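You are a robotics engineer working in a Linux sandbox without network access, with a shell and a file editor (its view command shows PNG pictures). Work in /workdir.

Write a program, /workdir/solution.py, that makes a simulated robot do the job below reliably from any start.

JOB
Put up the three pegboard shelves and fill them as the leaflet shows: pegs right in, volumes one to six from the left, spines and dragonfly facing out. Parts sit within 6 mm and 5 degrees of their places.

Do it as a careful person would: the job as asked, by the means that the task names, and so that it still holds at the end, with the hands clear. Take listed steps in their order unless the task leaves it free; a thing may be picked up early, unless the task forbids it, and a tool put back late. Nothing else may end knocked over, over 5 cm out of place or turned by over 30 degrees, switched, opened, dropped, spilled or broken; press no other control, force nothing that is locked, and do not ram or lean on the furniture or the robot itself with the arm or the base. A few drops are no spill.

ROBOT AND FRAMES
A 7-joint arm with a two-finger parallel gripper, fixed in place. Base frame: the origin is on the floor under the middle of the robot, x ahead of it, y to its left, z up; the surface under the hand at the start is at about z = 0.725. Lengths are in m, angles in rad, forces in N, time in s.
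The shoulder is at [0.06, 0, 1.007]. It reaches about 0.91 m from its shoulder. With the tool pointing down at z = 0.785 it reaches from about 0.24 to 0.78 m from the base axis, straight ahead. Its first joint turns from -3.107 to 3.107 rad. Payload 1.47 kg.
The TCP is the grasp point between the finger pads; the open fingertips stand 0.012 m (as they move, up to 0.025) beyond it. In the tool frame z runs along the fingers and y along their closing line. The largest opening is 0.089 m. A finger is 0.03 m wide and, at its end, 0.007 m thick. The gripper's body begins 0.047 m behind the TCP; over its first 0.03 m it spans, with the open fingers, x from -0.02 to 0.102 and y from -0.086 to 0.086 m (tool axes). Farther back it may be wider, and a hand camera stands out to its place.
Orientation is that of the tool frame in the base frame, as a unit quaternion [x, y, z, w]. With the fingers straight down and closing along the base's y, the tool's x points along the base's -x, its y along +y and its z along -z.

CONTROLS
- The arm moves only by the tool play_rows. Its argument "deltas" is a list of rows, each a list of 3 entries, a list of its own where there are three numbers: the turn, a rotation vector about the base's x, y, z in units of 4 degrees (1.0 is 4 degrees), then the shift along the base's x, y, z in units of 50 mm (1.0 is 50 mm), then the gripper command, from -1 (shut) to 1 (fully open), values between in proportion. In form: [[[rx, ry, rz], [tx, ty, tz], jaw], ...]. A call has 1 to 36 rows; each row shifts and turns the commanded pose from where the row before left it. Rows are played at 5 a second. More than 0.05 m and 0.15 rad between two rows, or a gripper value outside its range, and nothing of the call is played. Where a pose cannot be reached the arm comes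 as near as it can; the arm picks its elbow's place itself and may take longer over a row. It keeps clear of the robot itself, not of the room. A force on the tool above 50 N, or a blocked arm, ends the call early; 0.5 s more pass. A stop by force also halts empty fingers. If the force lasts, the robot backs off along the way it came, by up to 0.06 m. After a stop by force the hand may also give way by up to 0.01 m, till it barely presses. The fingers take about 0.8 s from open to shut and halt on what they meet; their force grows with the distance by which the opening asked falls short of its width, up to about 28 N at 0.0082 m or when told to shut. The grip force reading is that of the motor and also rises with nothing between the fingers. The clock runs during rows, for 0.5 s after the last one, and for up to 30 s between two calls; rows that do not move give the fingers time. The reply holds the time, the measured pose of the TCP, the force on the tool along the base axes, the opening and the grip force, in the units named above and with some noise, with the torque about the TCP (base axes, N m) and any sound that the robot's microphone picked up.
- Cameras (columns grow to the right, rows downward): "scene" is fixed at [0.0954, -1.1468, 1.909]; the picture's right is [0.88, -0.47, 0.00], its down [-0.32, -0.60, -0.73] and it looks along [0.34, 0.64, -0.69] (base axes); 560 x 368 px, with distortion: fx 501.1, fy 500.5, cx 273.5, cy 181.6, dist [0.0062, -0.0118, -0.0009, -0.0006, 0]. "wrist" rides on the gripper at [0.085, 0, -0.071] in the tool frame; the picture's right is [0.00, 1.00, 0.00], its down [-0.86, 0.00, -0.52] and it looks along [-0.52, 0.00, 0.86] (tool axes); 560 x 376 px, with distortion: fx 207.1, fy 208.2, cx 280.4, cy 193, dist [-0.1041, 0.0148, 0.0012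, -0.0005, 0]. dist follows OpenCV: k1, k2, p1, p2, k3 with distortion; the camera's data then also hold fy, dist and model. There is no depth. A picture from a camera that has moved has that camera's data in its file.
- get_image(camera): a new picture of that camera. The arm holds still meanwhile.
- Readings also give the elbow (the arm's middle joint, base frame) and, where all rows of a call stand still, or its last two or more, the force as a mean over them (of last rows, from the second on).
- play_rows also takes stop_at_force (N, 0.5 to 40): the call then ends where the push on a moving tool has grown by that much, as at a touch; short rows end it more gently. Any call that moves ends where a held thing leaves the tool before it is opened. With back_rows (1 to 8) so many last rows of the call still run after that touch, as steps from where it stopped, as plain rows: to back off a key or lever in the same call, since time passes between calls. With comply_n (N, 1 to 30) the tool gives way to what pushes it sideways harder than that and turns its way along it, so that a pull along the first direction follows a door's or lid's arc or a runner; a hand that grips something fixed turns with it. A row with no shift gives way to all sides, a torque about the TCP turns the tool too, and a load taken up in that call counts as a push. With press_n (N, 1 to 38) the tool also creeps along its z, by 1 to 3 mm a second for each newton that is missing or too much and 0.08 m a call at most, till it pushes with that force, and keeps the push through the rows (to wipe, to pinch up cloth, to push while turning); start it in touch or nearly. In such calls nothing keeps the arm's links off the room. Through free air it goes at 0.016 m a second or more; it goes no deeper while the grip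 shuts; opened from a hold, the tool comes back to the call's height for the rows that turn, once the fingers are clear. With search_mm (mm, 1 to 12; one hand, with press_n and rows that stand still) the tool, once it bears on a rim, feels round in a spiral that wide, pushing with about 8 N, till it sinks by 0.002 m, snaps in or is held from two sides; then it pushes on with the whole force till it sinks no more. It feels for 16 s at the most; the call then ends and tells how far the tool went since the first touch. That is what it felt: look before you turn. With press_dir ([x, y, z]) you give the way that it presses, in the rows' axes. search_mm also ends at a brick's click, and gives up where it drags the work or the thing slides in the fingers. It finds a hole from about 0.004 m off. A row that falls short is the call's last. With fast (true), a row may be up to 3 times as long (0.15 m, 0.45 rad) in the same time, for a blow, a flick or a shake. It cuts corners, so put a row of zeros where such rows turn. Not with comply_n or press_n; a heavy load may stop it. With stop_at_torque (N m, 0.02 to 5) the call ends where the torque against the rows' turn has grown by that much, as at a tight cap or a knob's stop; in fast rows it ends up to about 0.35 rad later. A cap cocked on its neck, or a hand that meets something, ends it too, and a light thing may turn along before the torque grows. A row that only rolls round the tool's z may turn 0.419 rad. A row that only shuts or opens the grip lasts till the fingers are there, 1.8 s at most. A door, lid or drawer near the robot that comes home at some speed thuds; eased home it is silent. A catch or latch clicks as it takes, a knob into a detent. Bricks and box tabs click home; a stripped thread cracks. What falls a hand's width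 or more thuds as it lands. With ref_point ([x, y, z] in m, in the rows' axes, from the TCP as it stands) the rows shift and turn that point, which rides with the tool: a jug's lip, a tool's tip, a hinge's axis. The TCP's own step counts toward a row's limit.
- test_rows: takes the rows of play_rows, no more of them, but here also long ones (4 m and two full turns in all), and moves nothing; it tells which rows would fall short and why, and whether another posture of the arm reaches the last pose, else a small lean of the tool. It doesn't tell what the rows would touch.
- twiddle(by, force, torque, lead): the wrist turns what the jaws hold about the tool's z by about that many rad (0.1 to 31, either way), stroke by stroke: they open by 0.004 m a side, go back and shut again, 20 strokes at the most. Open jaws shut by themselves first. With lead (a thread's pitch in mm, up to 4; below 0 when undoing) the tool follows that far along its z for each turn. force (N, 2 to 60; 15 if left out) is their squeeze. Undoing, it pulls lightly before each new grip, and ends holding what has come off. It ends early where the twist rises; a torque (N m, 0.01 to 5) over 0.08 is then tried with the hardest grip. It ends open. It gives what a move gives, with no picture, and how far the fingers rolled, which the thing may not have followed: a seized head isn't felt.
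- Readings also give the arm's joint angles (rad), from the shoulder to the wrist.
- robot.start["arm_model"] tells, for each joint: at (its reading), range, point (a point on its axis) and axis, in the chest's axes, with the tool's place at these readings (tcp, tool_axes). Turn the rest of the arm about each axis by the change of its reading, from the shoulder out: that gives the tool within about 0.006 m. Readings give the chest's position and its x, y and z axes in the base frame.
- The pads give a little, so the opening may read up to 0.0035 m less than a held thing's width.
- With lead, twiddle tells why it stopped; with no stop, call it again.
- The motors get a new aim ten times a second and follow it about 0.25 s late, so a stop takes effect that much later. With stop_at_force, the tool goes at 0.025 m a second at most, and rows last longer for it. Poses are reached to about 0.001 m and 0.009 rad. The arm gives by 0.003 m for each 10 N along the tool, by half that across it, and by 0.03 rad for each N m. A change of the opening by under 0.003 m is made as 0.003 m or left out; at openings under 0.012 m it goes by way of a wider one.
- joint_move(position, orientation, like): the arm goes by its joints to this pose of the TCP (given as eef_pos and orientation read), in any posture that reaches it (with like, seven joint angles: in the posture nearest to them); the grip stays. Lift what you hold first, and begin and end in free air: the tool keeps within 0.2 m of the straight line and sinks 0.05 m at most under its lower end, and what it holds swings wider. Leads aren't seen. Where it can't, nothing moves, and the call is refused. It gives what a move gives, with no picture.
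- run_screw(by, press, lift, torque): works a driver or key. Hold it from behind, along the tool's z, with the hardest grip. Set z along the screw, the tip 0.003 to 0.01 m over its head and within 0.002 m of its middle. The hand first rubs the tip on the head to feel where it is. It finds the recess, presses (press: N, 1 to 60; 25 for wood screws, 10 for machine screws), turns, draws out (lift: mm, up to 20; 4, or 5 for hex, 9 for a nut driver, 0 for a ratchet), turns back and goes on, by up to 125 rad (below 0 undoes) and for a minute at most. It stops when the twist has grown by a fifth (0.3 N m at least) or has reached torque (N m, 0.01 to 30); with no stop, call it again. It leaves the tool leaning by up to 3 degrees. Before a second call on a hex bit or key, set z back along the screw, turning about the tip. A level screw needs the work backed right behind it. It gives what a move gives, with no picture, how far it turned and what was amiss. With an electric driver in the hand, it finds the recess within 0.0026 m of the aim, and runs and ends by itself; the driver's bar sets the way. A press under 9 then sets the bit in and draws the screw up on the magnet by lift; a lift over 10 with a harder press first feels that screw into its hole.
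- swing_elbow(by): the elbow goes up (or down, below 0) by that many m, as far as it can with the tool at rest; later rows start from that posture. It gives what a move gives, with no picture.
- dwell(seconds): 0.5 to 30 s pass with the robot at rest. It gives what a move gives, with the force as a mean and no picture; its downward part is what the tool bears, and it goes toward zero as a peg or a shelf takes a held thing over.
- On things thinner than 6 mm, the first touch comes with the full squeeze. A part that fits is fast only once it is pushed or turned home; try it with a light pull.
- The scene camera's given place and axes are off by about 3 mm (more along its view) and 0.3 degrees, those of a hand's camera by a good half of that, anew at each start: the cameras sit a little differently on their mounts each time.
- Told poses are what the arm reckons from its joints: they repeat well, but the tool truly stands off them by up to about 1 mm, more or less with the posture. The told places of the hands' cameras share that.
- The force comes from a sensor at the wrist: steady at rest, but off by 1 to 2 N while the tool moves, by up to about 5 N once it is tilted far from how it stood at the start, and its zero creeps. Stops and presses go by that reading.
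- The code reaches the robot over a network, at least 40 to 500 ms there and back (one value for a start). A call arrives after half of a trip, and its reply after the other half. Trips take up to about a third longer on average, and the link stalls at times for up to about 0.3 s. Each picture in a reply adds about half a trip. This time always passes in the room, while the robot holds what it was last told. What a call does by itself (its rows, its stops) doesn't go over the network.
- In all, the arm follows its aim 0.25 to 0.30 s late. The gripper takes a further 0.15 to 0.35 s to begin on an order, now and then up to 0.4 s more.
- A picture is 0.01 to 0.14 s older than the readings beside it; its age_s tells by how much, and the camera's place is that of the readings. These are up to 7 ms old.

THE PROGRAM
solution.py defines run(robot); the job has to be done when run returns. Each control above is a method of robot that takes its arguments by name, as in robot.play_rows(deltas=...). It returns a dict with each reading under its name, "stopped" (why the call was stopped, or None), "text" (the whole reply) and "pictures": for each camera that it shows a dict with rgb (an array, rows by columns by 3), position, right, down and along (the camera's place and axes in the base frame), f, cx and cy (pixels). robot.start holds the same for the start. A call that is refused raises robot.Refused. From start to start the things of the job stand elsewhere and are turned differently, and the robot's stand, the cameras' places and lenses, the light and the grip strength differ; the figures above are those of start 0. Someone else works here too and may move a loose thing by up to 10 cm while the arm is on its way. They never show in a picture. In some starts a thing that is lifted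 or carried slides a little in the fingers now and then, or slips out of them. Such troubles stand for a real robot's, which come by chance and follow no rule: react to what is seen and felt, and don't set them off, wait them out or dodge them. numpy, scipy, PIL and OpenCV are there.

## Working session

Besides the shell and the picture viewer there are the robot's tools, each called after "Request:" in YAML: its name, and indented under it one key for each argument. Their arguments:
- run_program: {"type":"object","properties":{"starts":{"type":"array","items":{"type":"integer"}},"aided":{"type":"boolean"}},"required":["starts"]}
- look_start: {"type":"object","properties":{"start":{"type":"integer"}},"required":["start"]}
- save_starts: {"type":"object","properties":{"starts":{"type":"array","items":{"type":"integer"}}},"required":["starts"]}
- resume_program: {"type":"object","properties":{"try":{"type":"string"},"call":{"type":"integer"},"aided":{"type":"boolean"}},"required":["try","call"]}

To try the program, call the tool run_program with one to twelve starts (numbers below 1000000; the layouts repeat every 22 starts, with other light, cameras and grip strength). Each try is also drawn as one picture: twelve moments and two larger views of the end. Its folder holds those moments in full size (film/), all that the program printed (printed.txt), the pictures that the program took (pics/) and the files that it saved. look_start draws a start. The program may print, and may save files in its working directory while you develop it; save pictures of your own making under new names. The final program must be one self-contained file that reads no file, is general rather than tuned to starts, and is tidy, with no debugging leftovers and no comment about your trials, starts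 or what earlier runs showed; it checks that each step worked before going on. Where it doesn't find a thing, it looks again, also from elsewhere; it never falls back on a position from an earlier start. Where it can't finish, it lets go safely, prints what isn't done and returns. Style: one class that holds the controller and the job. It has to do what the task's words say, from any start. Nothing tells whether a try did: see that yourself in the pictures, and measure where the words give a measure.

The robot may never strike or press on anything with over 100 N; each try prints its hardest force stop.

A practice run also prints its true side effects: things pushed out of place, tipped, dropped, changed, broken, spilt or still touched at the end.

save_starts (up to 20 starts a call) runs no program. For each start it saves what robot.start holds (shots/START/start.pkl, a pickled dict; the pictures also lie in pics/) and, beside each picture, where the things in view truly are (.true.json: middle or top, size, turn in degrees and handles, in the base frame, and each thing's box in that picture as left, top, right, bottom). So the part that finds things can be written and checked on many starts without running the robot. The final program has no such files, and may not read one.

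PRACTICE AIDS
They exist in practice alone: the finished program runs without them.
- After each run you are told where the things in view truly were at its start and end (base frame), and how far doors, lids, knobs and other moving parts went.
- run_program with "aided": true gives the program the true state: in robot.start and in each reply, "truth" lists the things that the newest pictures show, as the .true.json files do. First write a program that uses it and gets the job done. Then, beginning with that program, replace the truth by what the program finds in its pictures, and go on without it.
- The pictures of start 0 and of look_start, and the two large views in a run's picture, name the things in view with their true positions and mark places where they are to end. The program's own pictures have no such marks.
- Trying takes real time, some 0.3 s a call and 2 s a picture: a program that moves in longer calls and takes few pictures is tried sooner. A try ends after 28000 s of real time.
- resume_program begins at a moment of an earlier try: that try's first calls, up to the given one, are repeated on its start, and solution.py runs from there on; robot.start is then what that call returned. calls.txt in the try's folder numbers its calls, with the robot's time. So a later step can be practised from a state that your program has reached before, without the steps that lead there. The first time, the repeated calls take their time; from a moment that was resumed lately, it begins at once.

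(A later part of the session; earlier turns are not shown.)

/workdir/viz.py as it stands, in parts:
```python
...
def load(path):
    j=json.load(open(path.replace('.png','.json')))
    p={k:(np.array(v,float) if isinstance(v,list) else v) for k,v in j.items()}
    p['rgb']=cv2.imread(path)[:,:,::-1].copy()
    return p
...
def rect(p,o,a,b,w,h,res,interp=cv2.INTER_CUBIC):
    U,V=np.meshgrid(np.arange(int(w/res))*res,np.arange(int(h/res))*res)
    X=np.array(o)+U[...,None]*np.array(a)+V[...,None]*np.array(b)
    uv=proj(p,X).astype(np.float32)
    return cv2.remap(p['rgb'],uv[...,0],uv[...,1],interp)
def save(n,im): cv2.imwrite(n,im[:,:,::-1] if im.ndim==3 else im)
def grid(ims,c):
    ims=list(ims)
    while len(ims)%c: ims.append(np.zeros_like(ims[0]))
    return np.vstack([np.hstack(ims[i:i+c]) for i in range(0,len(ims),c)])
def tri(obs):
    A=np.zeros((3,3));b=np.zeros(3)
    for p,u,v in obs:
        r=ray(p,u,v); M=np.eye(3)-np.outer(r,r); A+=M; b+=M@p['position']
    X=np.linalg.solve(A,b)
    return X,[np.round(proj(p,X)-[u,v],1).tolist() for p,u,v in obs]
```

```bash
cd /workdir && ls && cat kin.py viz.py lib_explore.py
```

```text
kin.py
leaf_stack.py
leaf_stack2.py
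lib_explore.py
pics
plan_leaf.py
plan_look.py
runs
shots
solution.py
start0
tmp
viz.py
import numpy as np, pickle
from scipy.spatial.transform import Rotation as Rot
class Arm:
    def __init__(s,start):
        m=start['arm_model']
        C=np.array(start['chest axes']).T; c=np.array(start['chest position'])
        s.at=np.array(m['at']); s.lim=np.array(m['range'])
        s.pt=np.array(m['point'])@C.T+c; s.ax=np.array(m['axis'])@C.T
        s.ax/=np.linalg.norm(s.ax,axis=1)[:,None]
        s.tcp=C@np.array(m['tcp'])+c; s.R=C@np.array(m['tool_axes']).T
    def fk(s,q):
        R=np.eye(3); t=np.zeros(3); P=[];A=[]
        for i in range(7):
            p=R@s.pt[i]+t; a=R@s.ax[i]; P.append(p);A.append(a)
            d=q[i]-s.at[i]
            K=np.array([[0,-a[2],a[1]],[a[2],0,-a[0]],[-a[1],a[0],0]])
            Q=np.eye(3)+np.sin(d)*K+(1-np.cos(d))*K@K
            R=Q@R; t=Q@(t-p)+p
        return R@s.tcp+t,R@s.R,np.array(P),np.array(A)
    def ik(s,p,R,q0,pref=None,n=100,margin=0.03):
        q=np.array(q0,float)
        for it in range(n):
            x,Rx,P,A=s.fk(q)
            e=np.r_[p-x,0.3*Rot.from_matrix(R@Rx.T).as_rotvec()]
            J=np.vstack([np.cross(A,x-P).T,0.3*A.T])
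            if np.linalg.norm(e)<2e-4 and (pref is None or it>25): return q,0.
            Ji=J.T@np.linalg.inv(J@J.T+1e-4*np.eye(6))
            dq=Ji@e
            if pref is not None and it<25: dq+=(np.eye(7)-Ji@J)@(np.array(pref)-q)*0.3
            m=np.abs(dq).max()
            if m>0.3: dq*=0.3/m
            q=np.clip(q+dq,s.lim[:,0]+margin,s.lim[:,1]-margin)
        return q,np.linalg.norm(e)
import cv2, json, numpy as np, glob
def load(path):
    j=json.load(open(path.replace('.png','.json')))
    p={k:(np.array(v,float) if isinstance(v,list) else v) for k,v in j.items()}
    p['rgb']=cv2.imread(path)[:,:,::-1].copy()
    return p
def proj(p,X):
    d=X-p['position']; z=d@p['along']; x=d@p['right']/z; y=d@p['down']/z
    k1,k2,p1,p2,k3=p['dist']; r2=x*x+y*y; g=1+r2*(k1+r2*(k2+r2*k3))
    xd=x*g+2*p1*x*y+p2*(r2+2*x*x); yd=y*g+p1*(r2+2*y*y)+2*p2*x*y
    u=p['f']*xd+p['cx']; v=p['fy']*yd+p['cy']
    bad=(z<=0.005)|(r2>5)
    return np.stack([np.where(bad,-1e4,u),np.where(bad,-1e4,v)],-1)
def ray(p,u,v):
    K=np.array([[p['f'],0,p['cx']],[0,p['fy'],p['cy']],[0,0,1]])
    x,y=cv2.undistortPointsIter(np.array([[[u,v]]],float),K,np.array(p['dist']),None,None,(3,50,1e-9))[0,0]
    r=p['right']*x+p['down']*y+p['along']
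    return r/np.linalg.norm(r)
def rect(p,o,a,b,w,h,res,interp=cv2.INTER_CUBIC):
    U,V=np.meshgrid(np.arange(int(w/res))*res,np.arange(int(h/res))*res)
    X=np.array(o)+U[...,None]*np.array(a)+V[...,None]*np.array(b)
    uv=proj(p,X).astype(np.float32)
    return cv2.remap(p['rgb'],uv[...,0],uv[...,1],interp)
def save(n,im): cv2.imwrite(n,im[:,:,::-1] if im.ndim==3 else im)
def grid(ims,c):
    ims=list(ims)
    while len(ims)%c: ims.append(np.zeros_like(ims[0]))
    return np.vstack([np.hstack(ims[i:i+c]) for i in range(0,len(ims),c)])
def tri(obs):
    A=np.zeros((3,3));b=np.zeros(3)
    for p,u,v in obs:
        r=ray(p,u,v); M=np.eye(3)-np.outer(r,r); A+=M; b+=M@p['position']
    X=np.linalg.solve(A,b)
    return X,[np.round(proj(p,X)-[u,v],1).tolist() for p,u,v in obs]
import numpy as np, pickle, json
from scipy.spatial.transform import Rotation as Rot
DOWN=np.array([[-1,0,0],[0,1,0],[0,0,-1.]])
CAM=np.array([0.085,0,-0.071])
def R(tilt=0,yaw=0,roll=0):
    return Rot.from_euler('z',yaw,degrees=True).as_matrix()@Rot.from_euler('y',-tilt,degrees=True).as_matrix()@DOWN@Rot.from_euler('z',roll,degrees=True).as_matrix()
class X:
    def __init__(s,robot):
        s.r=robot; s.last=robot.start; s.jaw=1.0; s.n=0
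        s.p=np.array(robot.start['eef_pos']); s.R=Rot.from_quat(robot.start['orientation']).as_matrix()
    def sync(s):
        s.p=np.array(s.last['eef_pos']); s.R=Rot.from_quat(s.last['orientation']).as_matrix()
    def rows(s,p,Rm,step=0.04,ang=0.12):
        d=np.array(p)-s.p; rv=Rot.from_matrix(Rm@s.R.T).as_rotvec()
        n=max(1,int(np.ceil(max(np.linalg.norm(d)/step,np.linalg.norm(rv)/ang))))
        return [[list(map(float,np.degrees(rv)/n/4)),list(map(float,d/n/0.05)),s.jaw]]*n
    def go(s,p,Rm=None,step=0.04,ang=0.12,show=False,**kw):
        s.sync()
        Rm=s.R if Rm is None else Rm
        rows=s.rows(p,Rm,step,ang)
        for i in range(0,len(rows),36):
            s.last=s.r.play_rows(deltas=rows[i:i+36],**kw)
            if s.last['stopped']: print('STOP',s.last['stopped']); break
        s.sync()
        if show: print(s.last['text'])
        print('go',np.round(p,3),'->',np.round(s.p,4),'rot err',np.round(np.degrees(Rot.from_matrix(Rm@s.R.T).magnitude()),2),s.last['joint angles'],s.last['wrist_force'],s.last['time_s'])
    def grip(s,j):
        s.jaw=j; s.last=s.r.play_rows(deltas=[[[0,0,0],[0,0,0],j]]); print('grip',j,s.last['gripper_width'],s.last['gripper_force'],s.last['time_s'])
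    def pic(s,cam='wrist'):
        return s.r.get_image(camera=cam)
```

```bash
cd /workdir && cat solution.py && ls runs runs/008_start0 runs/008_start0/pics | head -100
```

```text
import numpy as np, pickle, json
from scipy.spatial.transform import Rotation as Rot
DOWN=np.array([[-1,0,0],[0,1,0],[0,0,-1.]])
CAM=np.array([0.085,0,-0.071])
def R(tilt=0,yaw=0,roll=0):
    return Rot.from_euler('z',yaw,degrees=True).as_matrix()@Rot.from_euler('y',-tilt,degrees=True).as_matrix()@DOWN@Rot.from_euler('z',roll,degrees=True).as_matrix()
class X:
    def __init__(s,robot):
        s.r=robot; s.last=robot.start; s.jaw=1.0; s.n=0
        s.p=np.array(robot.start['eef_pos']); s.R=Rot.from_quat(robot.start['orientation']).as_matrix()
    def sync(s):
        s.p=np.array(s.last['eef_pos']); s.R=Rot.from_quat(s.last['orientation']).as_matrix()
    def rows(s,p,Rm,step=0.04,ang=0.12):
        d=np.array(p)-s.p; rv=Rot.from_matrix(Rm@s.R.T).as_rotvec()
        n=max(1,int(np.ceil(max(np.linalg.norm(d)/step,np.linalg.norm(rv)/ang))))
        return [[list(map(float,np.degrees(rv)/n/4)),list(map(float,d/n/0.05)),s.jaw]]*n
    def go(s,p,Rm=None,step=0.04,ang=0.12,show=False,**kw):
        s.sync()
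        Rm=s.R if Rm is None else Rm
        rows=s.rows(p,Rm,step,ang)
        for i in range(0,len(rows),36):
            s.last=s.r.play_rows(deltas=rows[i:i+36],**kw)
            if s.last['stopped']: print('STOP',s.last['stopped']); break
        s.sync()
        if show: print(s.last['text'])
        print('go',np.round(p,3),'->',np.round(s.p,4),'rot err',np.round(np.degrees(Rot.from_matrix(Rm@s.R.T).magnitude()),2),s.last['joint angles'],s.last['wrist_force'],s.last['time_s'])
    def grip(s,j):
        s.jaw=j; s.last=s.r.play_rows(deltas=[[[0,0,0],[0,0,0],j]]); print('grip',j,s.last['gripper_width'],s.last['gripper_force'],s.last['time_s'])
    def pic(s,cam='wrist'):
        return s.r.get_image(camera=cam)
def run(robot):
    x=X(robot)
    dy=[t for t in robot.start['truth'] if t['name'].startswith('long')][0]['centre'][1]+0.33
    def pose(c,Rm): return np.array(c)-Rm@CAM,Rm
    def jm(p,Rm,like):
        x.last=robot.joint_move(position=list(map(float,p)),orientation=list(map(float,Rot.from_matrix(Rm).as_quat())),like=like); x.sync()
    jm(*pose([0.5,0,1.2],R(60,0,180)),[0,-0.3,0,1.8,0,1.0,0]); x.pic()
    for c,Rm in [([0.56,dy+0.15,1.1],R(45,15,100)),([0.62,dy,1.13],R(60,0,180)),([0.56,dy-0.15,1.1],R(45,-15,260))]:
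        x.go(*pose(c,Rm),step=0.05,ang=0.14); x.pic()
    for i,y in enumerate((-0.33,-0.1,0.13,0.33)):
        for cx in (0.72,0.55,0.38)[::1-2*(i%2)]:
            x.go(*pose([cx,dy+y,1.11],R(25,0,180)),step=0.05,ang=0.14); x.pic()
runs:
003_start1
004_start13
005_start2
007_start73
008_start0
008_start1
008_start10
008_start11
008_start2
008_start3
008_start4
008_start5
008_start6
008_start7
008_start8
008_start9

runs/008_start0:
calls.txt
film
film.png
pics
printed.txt
solution.py

runs/008_start0/pics:
000_scene.json
000_scene.png
000_wrist.json
000_wrist.png
002_wrist.json
002_wrist.png
005_wrist.json
005_wrist.png
007_wrist.json
007_wrist.png
010_wrist.json
010_wrist.png
012_wrist.json
012_wrist.png
015_wrist.json
015_wrist.png
017_wrist.json
017_wrist.png
019_wrist.json
019_wrist.png
022_wrist.json
022_wrist.png
024_wrist.json
024_wrist.png
027_wrist.json
027_wrist.png
029_wrist.json
029_wrist.png
031_wrist.json
031_wrist.png
034_wrist.json
034_wrist.png
036_wrist.json
036_wrist.png
038_wrist.json
038_wrist.png
```

View /workdir/start0/pics/000_scene.png

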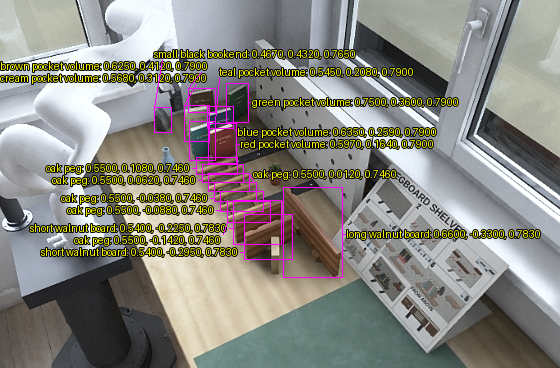

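View /workdir/tmp/final.png

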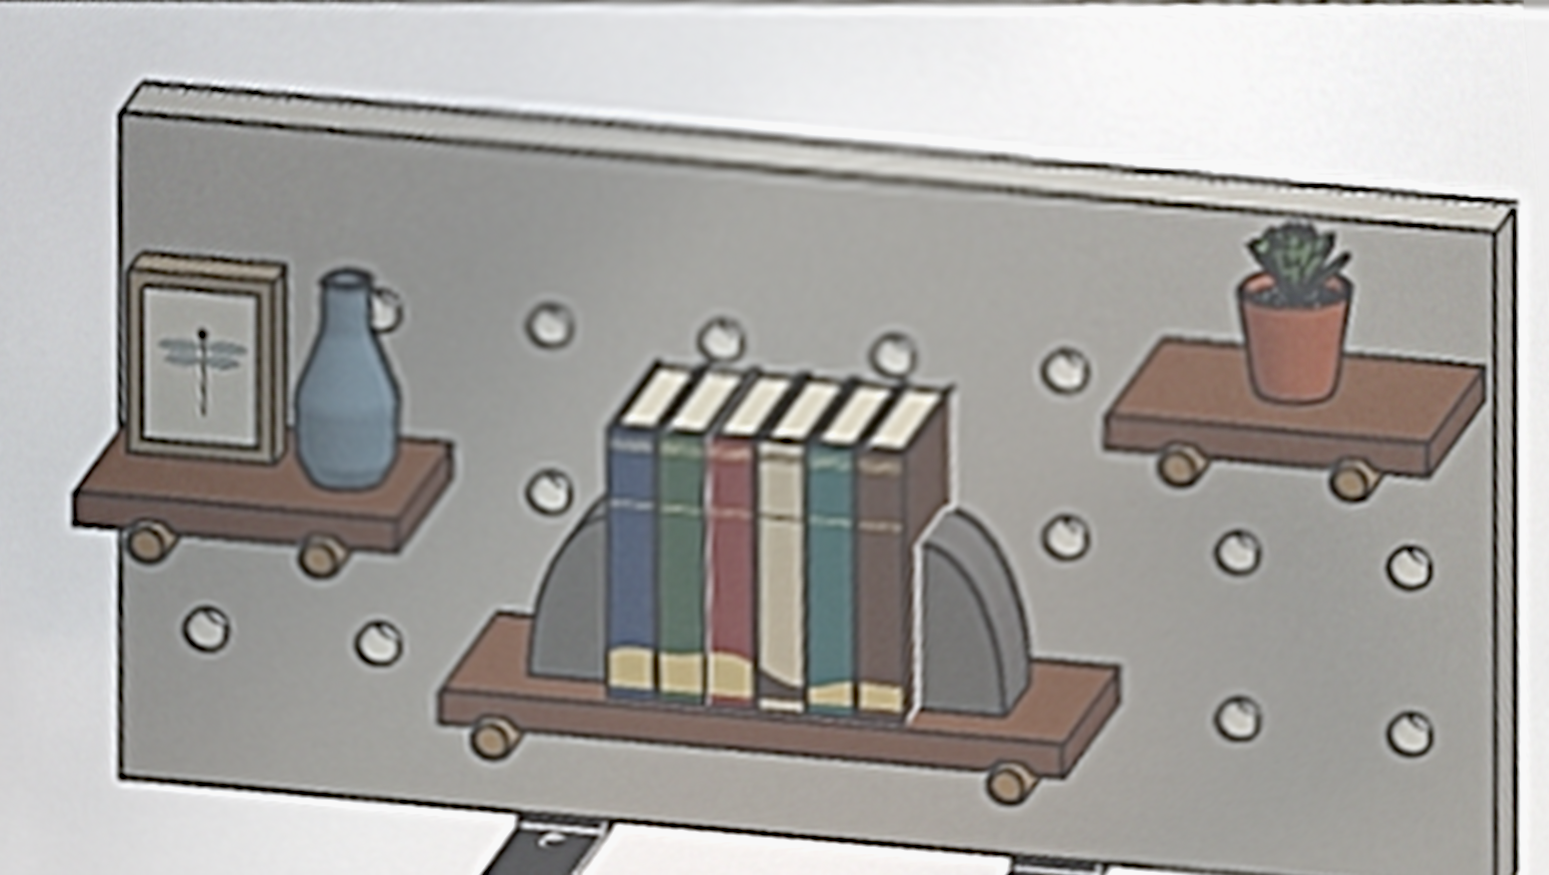

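```bash
cd /workdir && cat > mont.py <<'E'
import sys,glob,viz,cv2
fs=sorted(glob.glob(sys.argv[1]+'/pics/*_wrist.png'))
a,b=int(sys.argv[2]),int(sys.argv[3])
c=int(sys.argv[4]) if len(sys.argv)>4 else 3
ims=[]
for f in fs[a:b]:
    im=cv2.imread(f)[:,:,::-1].copy(); cv2.putText(im,f.split('/')[-1][:3],(5,20),0,0.6,(255,0,0),2); ims.append(im)
viz.save('tmp/m.png',viz.grid(ims,c))
E
python mont.py runs/008_start0 1 13 3; cat runs/008_start0/calls.txt | head -50; cat shots/0/pics/000_scene.true.json | head -c 1500
```

```text
1 4.5 s joint_move
2 4.6 s get_image
3 7.7 s play_rows
4 7.8 s get_image
5 10.9 s play_rows
6 11.0 s get_image
7 14.2 s play_rows
8 14.3 s get_image
9 17.0 s play_rows
10 17.1 s get_image
11 19.6 s play_rows
12 19.7 s get_image
13 22.0 s play_rows
14 22.1 s get_image
15 24.6 s play_rows
16 24.7 s get_image
17 26.5 s play_rows
18 26.6 s get_image
19 28.3 s play_rows
20 28.4 s get_image
21 30.2 s play_rows
22 30.3 s get_image
23 32.1 s play_rows
24 32.2 s get_image
25 34.5 s play_rows
26 34.6 s get_image
27 36.2 s play_rows
28 36.3 s get_image
29 37.8 s play_rows
30 37.9 s get_image
31 39.2 s play_rows
32 39.3 s get_image
{"time_s": 0.0, "things": [{"name": "oak peg", "centre": [0.55, 0.108, 0.746], "size": [0.019, 0.019, 0.147], "yaw": -90.0, "tilt": 90, "foot_top_z": [0.735, 0.757], "box": [196, 157, 237, 174]}, {"name": "oak peg", "centre": [0.55, 0.062, 0.746], "size": [0.019, 0.019, 0.147], "yaw": -90.0, "tilt": 90, "foot_top_z": [0.735, 0.757], "box": [202, 164, 243, 182]}, {"name": "short walnut board", "centre": [0.54, -0.225, 0.783], "size": [0.15, 0.105, 0.016], "yaw": 0.0, "tilt": 90, "foot_top_z": [0.731, 0.836], "box": [233, 200, 281, 244]}, {"name": "oak peg", "centre": [0.55, 0.012, 0.746], "size": [0.019, 0.019, 0.147], "yaw": -90.0, "tilt":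 90, "foot_top_z": [0.735, 0.757], "box": [208, 173, 249, 191]}, {"name": "oak peg", "centre": [0.55, -0.038, 0.746], "size": [0.019, 0.019, 0.147], "yaw": -90.0, "tilt": 90, "foot_top_z": [0.735, 0.757], "box": [214, 182, 256, 201]}, {"name": "long walnut board", "centre": [0.66, -0.33, 0.783], "size": [0.29, 0.105, 0.016], "yaw": -90.0, "tilt": 90, "foot_top_z": [0.731, 0.836], "box": [283, 187, 342, 277]}, {"name": "oak peg", "centre": [0.55, -0.088, 0.746], "size": [0.019, 0.019, 0.147], "yaw": -90.0, "tilt": 90, "foot_top_z": [0.735, 0.757], "box": [220, 191, 263, 211]}, {"name": "oak peg", "centre": [0.55, -0.142, 0.746], "size": [0.019, 0.019, 0.147], "yaw": -90.0, "tilt": 90, "foot_top_z": [0.735, 0.757], "box": [227, 201, 270, 222]}, {"name": "short walnut board", "centre": [0.54, -0.295, 0.783], "size": [0.15, 0.105, 0.016], "yaw":
```

View /workdir/tmp/m.png

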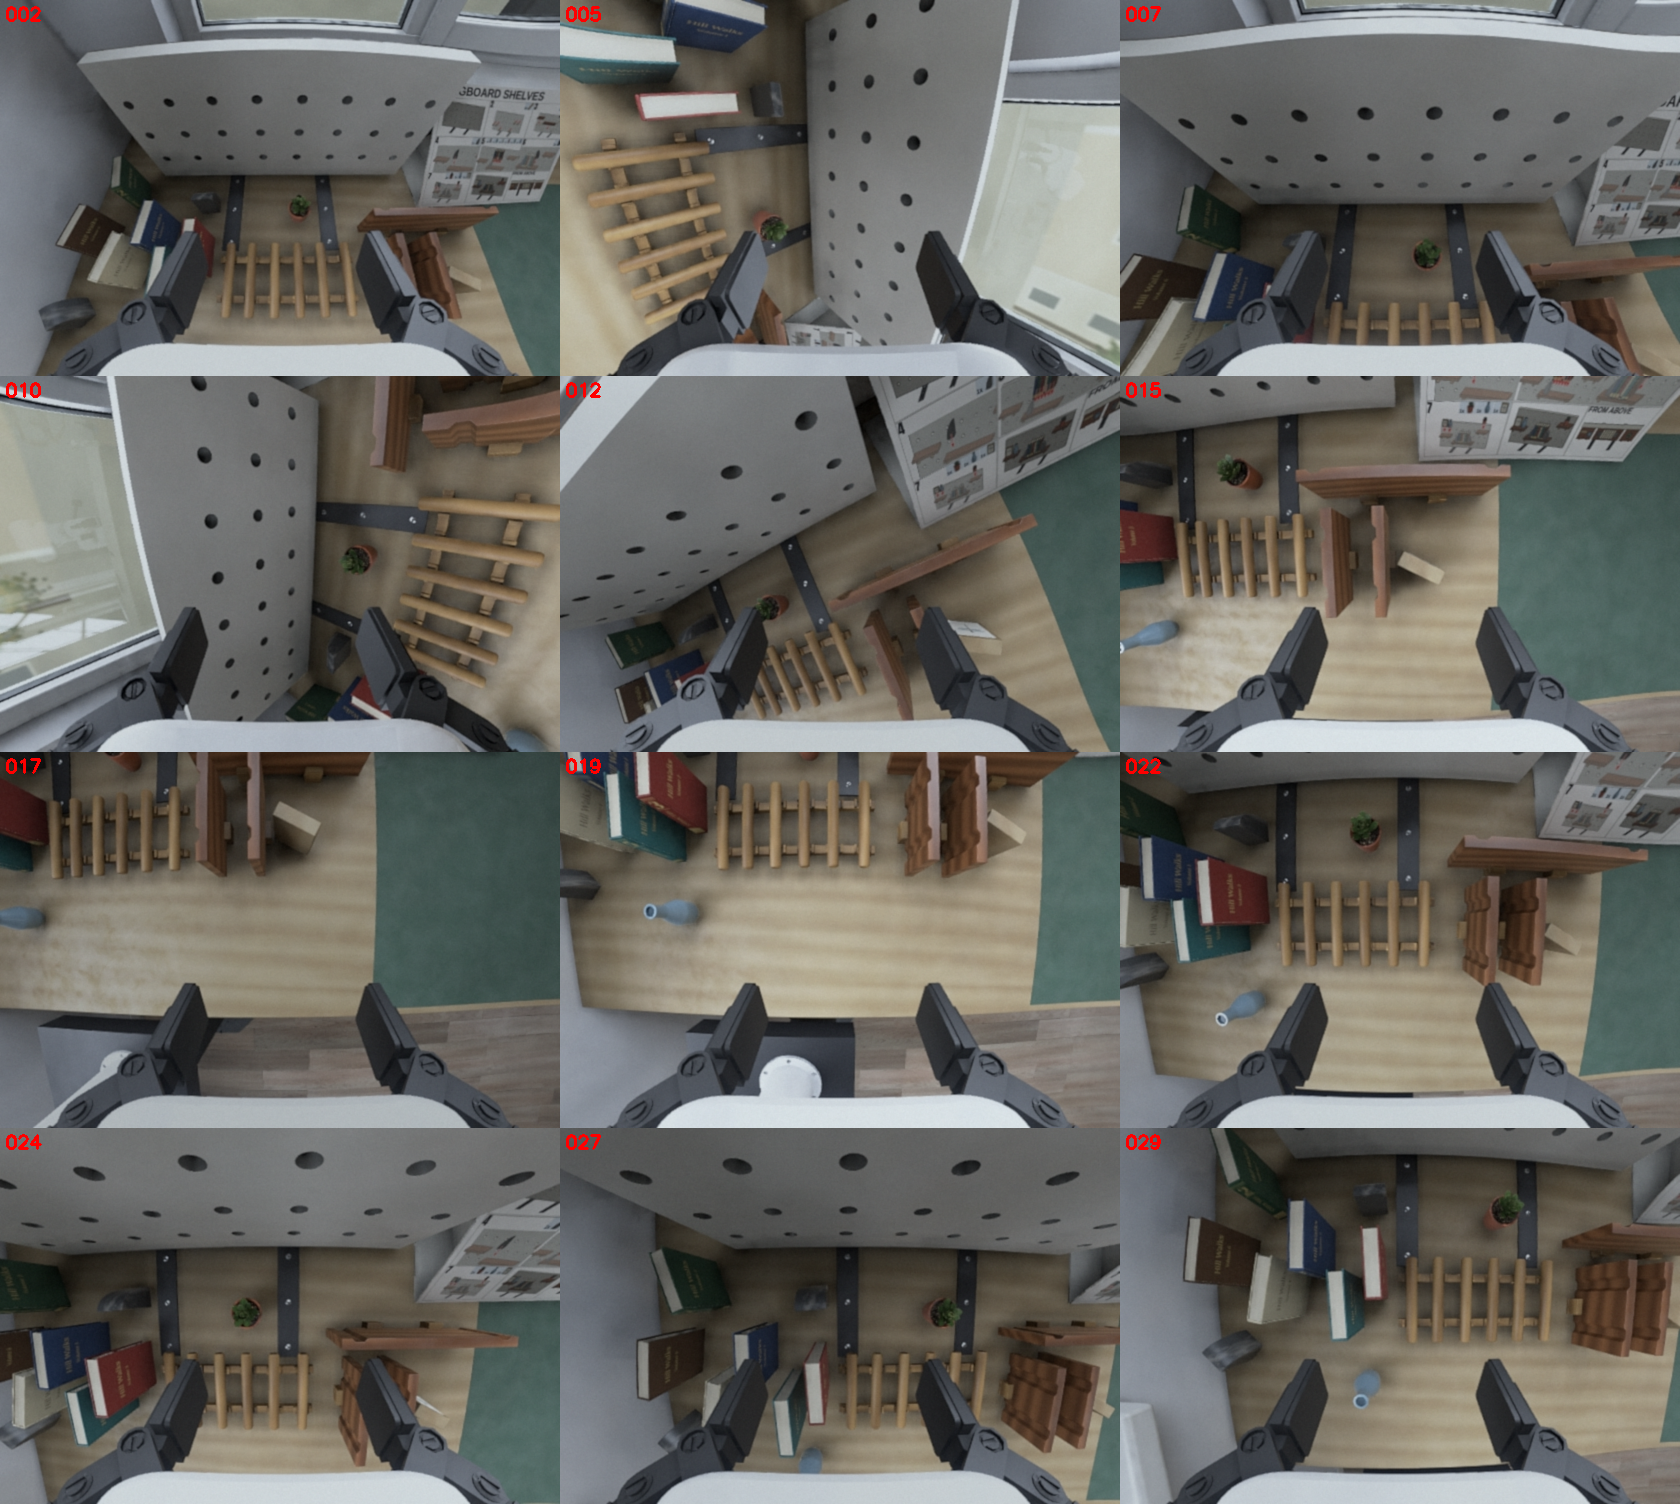

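```bash
cd /workdir && ls runs/007_start73/pics | grep wrist.png | tr '\n' ' ' && python - <<'E'
import viz,cv2
ims=[]
for n in (307,314,321,329,336,344,351,269,277,284,291,299):
    import os
    f='runs/007_start73/pics/%03d_wrist.png'%n
    if not os.path.exists(f): print('no',n); continue
    im=cv2.imread(f)[:,:,::-1].copy(); cv2.putText(im,str(n),(5,20),0,0.6,(255,0,0),2); ims.append(im)
viz.save('tmp/m.png',viz.grid(ims,3))
E
```

```text
000_wrist.png 006_wrist.png 009_wrist.png 015_wrist.png 017_wrist.png 023_wrist.png 025_wrist.png 032_wrist.png 034_wrist.png 040_wrist.png 042_wrist.png 048_wrist.png 051_wrist.png 057_wrist.png 059_wrist.png 065_wrist.png 067_wrist.png 074_wrist.png 076_wrist.png 082_wrist.png 084_wrist.png 091_wrist.png 093_wrist.png 099_wrist.png 101_wrist.png 107_wrist.png 109_wrist.png 115_wrist.png 118_wrist.png 123_wrist.png 126_wrist.png 134_wrist.png 142_wrist.png 151_wrist.png 159_wrist.png 167_wrist.png 175_wrist.png 183_wrist.png 191_wrist.png 200_wrist.png 208_wrist.png 215_wrist.png 223_wrist.png 231_wrist.png 239_wrist.png 246_wrist.png 254_wrist.png 262_wrist.png 269_wrist.png 277_wrist.png 284_wrist.png 292_wrist.png 299_wrist.png 307_wrist.png 314_wrist.png 321_wrist.png 329_wrist.png 336_wrist.png 344_wrist.png 351_wrist.png 363_wrist.png 367_wrist.png 371_wrist.png no 291
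```

View /workdir/tmp/m.png

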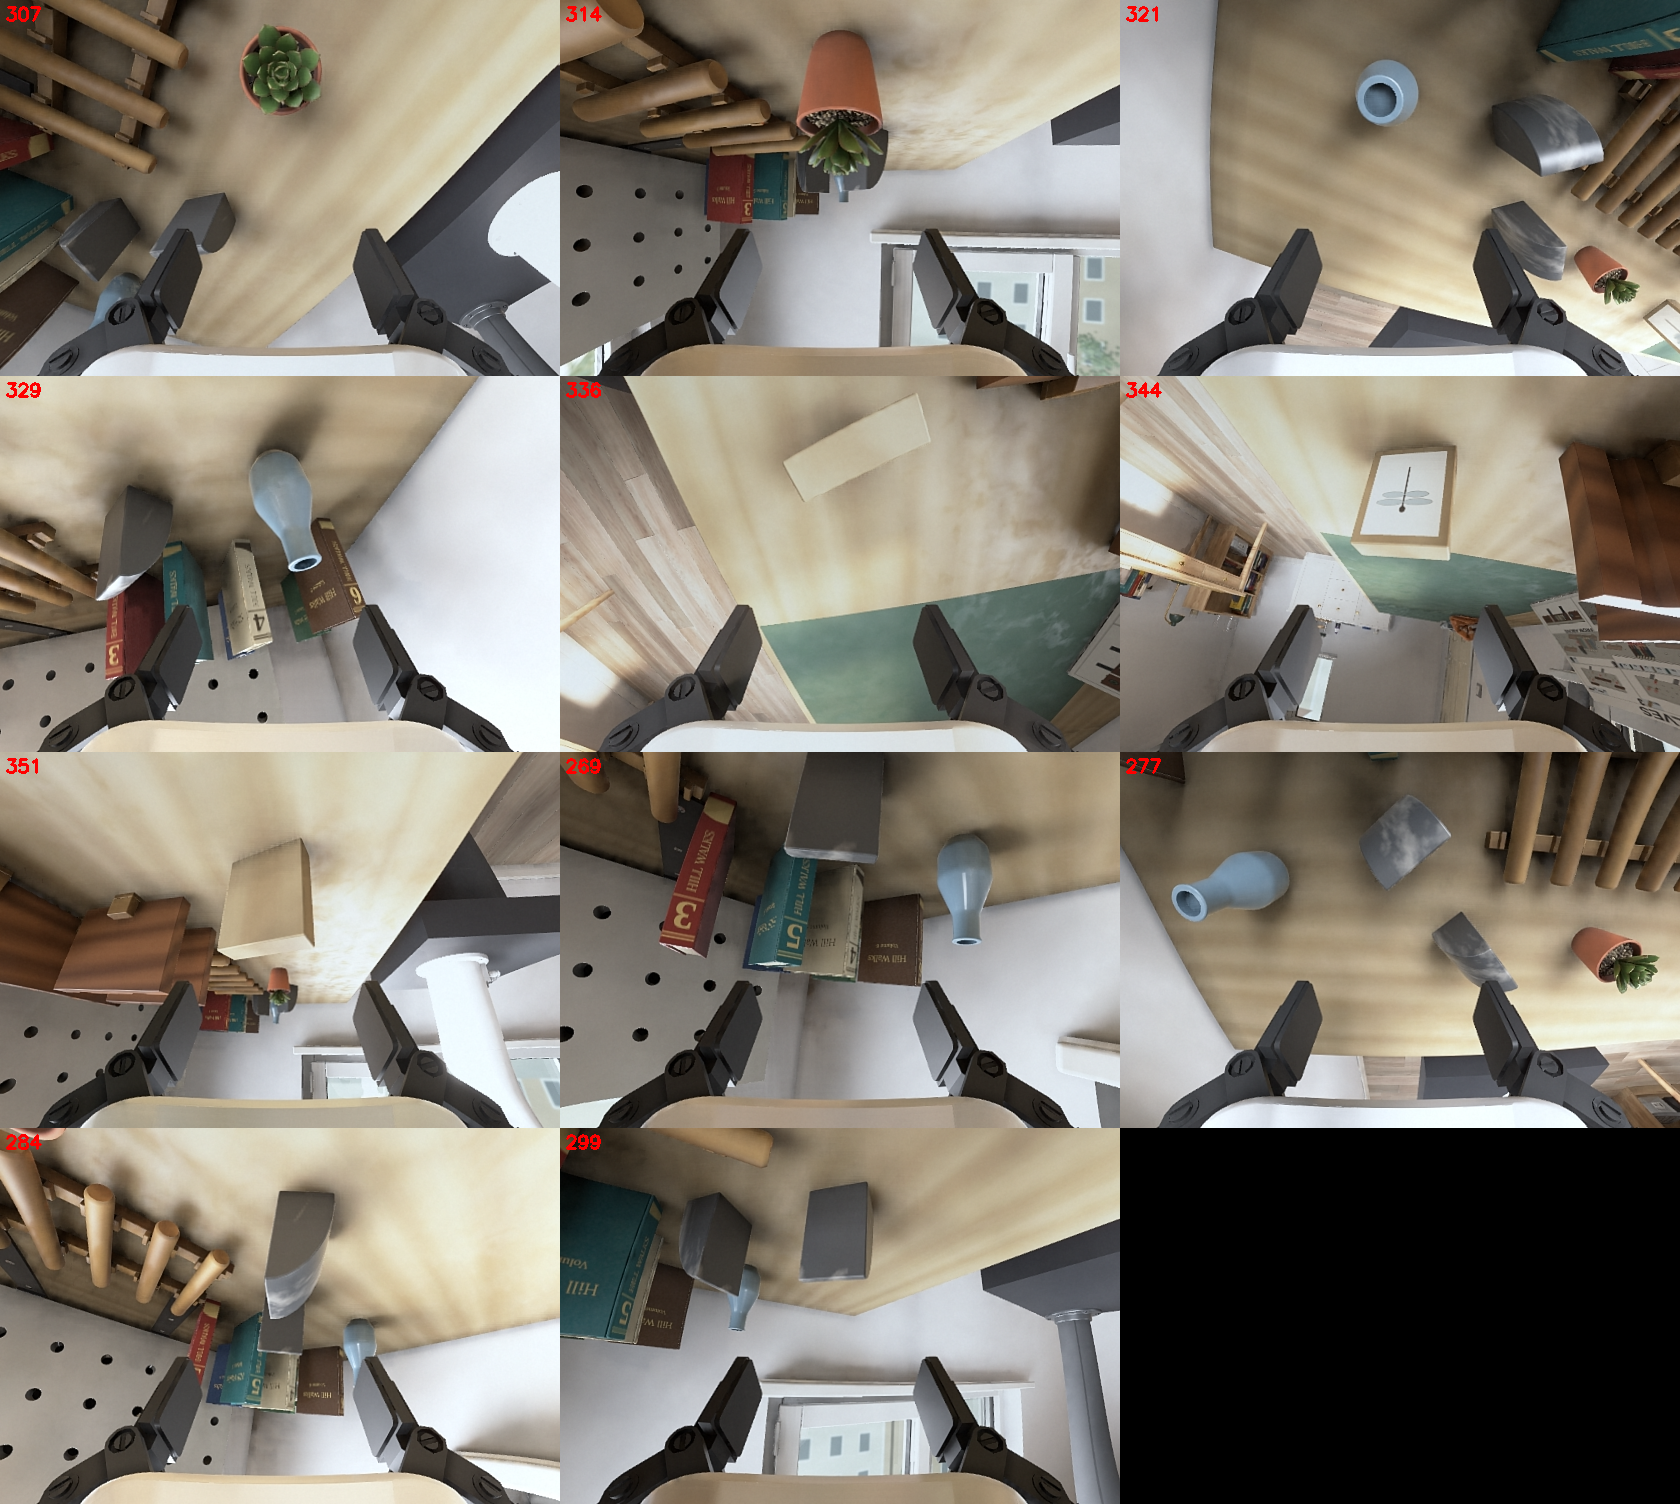

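```bash
cd /workdir && cat > meas1.py <<'E'
import viz,cv2,numpy as np
from scipy.spatial.transform import Rotation as Rot
def L(n):
    p=viz.load('runs/007_start73/pics/%03d_wrist.png'%n)
    M=np.c_[p['right'],p['down'],p['along']]
    p['position']=p['position']+M@np.array([0.0018,-0.0001,0.0007])
    M=M@Rot.from_rotvec([-0.001,0.0008,0.0017]).as_matrix()
    p['right'],p['down'],p['along']=M.T
    return p
def gridim(im,res,step=0.01):
    im=im.copy(); k=step/res
    for i in range(int(im.shape[1]/k)+1): im[::4,min(int(i*k),im.shape[1]-1)]=(255,0,255)
    for i in range(int(im.shape[0]/k)+1): im[min(int(i*k),im.shape[0]-1),::4]=(255,0,255)
    return im
def side(n,c,res=0.00025):
    p=L(n); d=np.r_[np.array(c)-p['position'][:2],0]; d/=np.linalg.norm(d); a=np.cross(d,[0,0,1])
    o=np.r_[c,0.725+0.12]-a*0.05
    print(n,p['position'].round(3),np.degrees(np.arctan2(p['position'][2]-0.775,np.linalg.norm(np.array(c)-p['position'][:2]))).round())
    return gridim(viz.rect(p,o,a,[0,0,-1],0.1,0.13,res),res)
def top(n,c,z,res=0.00025):
    return gridim(viz.rect(L(n),[c[0]+0.065,c[1]+0.05,z],[0,-1,0],[-1,0,0],0.1,0.13,res),res)
if __name__=='__main__':
    # vase mouth centre, pot
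    print(viz.tri([(L(321),1380-1120,98),(L(329),304,563-376),(L(277),1190-1120,902-752),(L(269),967-560,941-752)]))
    print(viz.tri([(L(307),281,73),(L(314),839-560,118),(L(277),1620-1120,963-752)]))
    v=(0.482,0.384); pl=(0.405,0.034)
    viz.save('tmp/m.png',viz.grid([side(269,v),side(329,v),side(314,pl),side(351,pl),top(321,v,0.82),top(307,pl,0.775),top(307,pl,0.79),side(277,pl)],4))
E
python meas1.py
```

```text
(array([0.47971358, 0.3845224 , 0.81988584]), [[0.1, 0.9], [0.4, -0.4], [-0.2, 0.2], [-0.8, 0.1]])
(array([0.4070862 , 0.03569555, 0.77272018]), [[2.1, -2.2], [0.7, 3.5], [-1.8, -1.6]])
269 [0.419 0.202 0.87 ] 26.0
329 [0.358 0.34  0.873] 37.0
314 [ 0.38  -0.079  0.819] 21.0
351 [ 0.325 -0.412  0.871] 12.0
277 [0.509 0.26  0.928] 32.0
```

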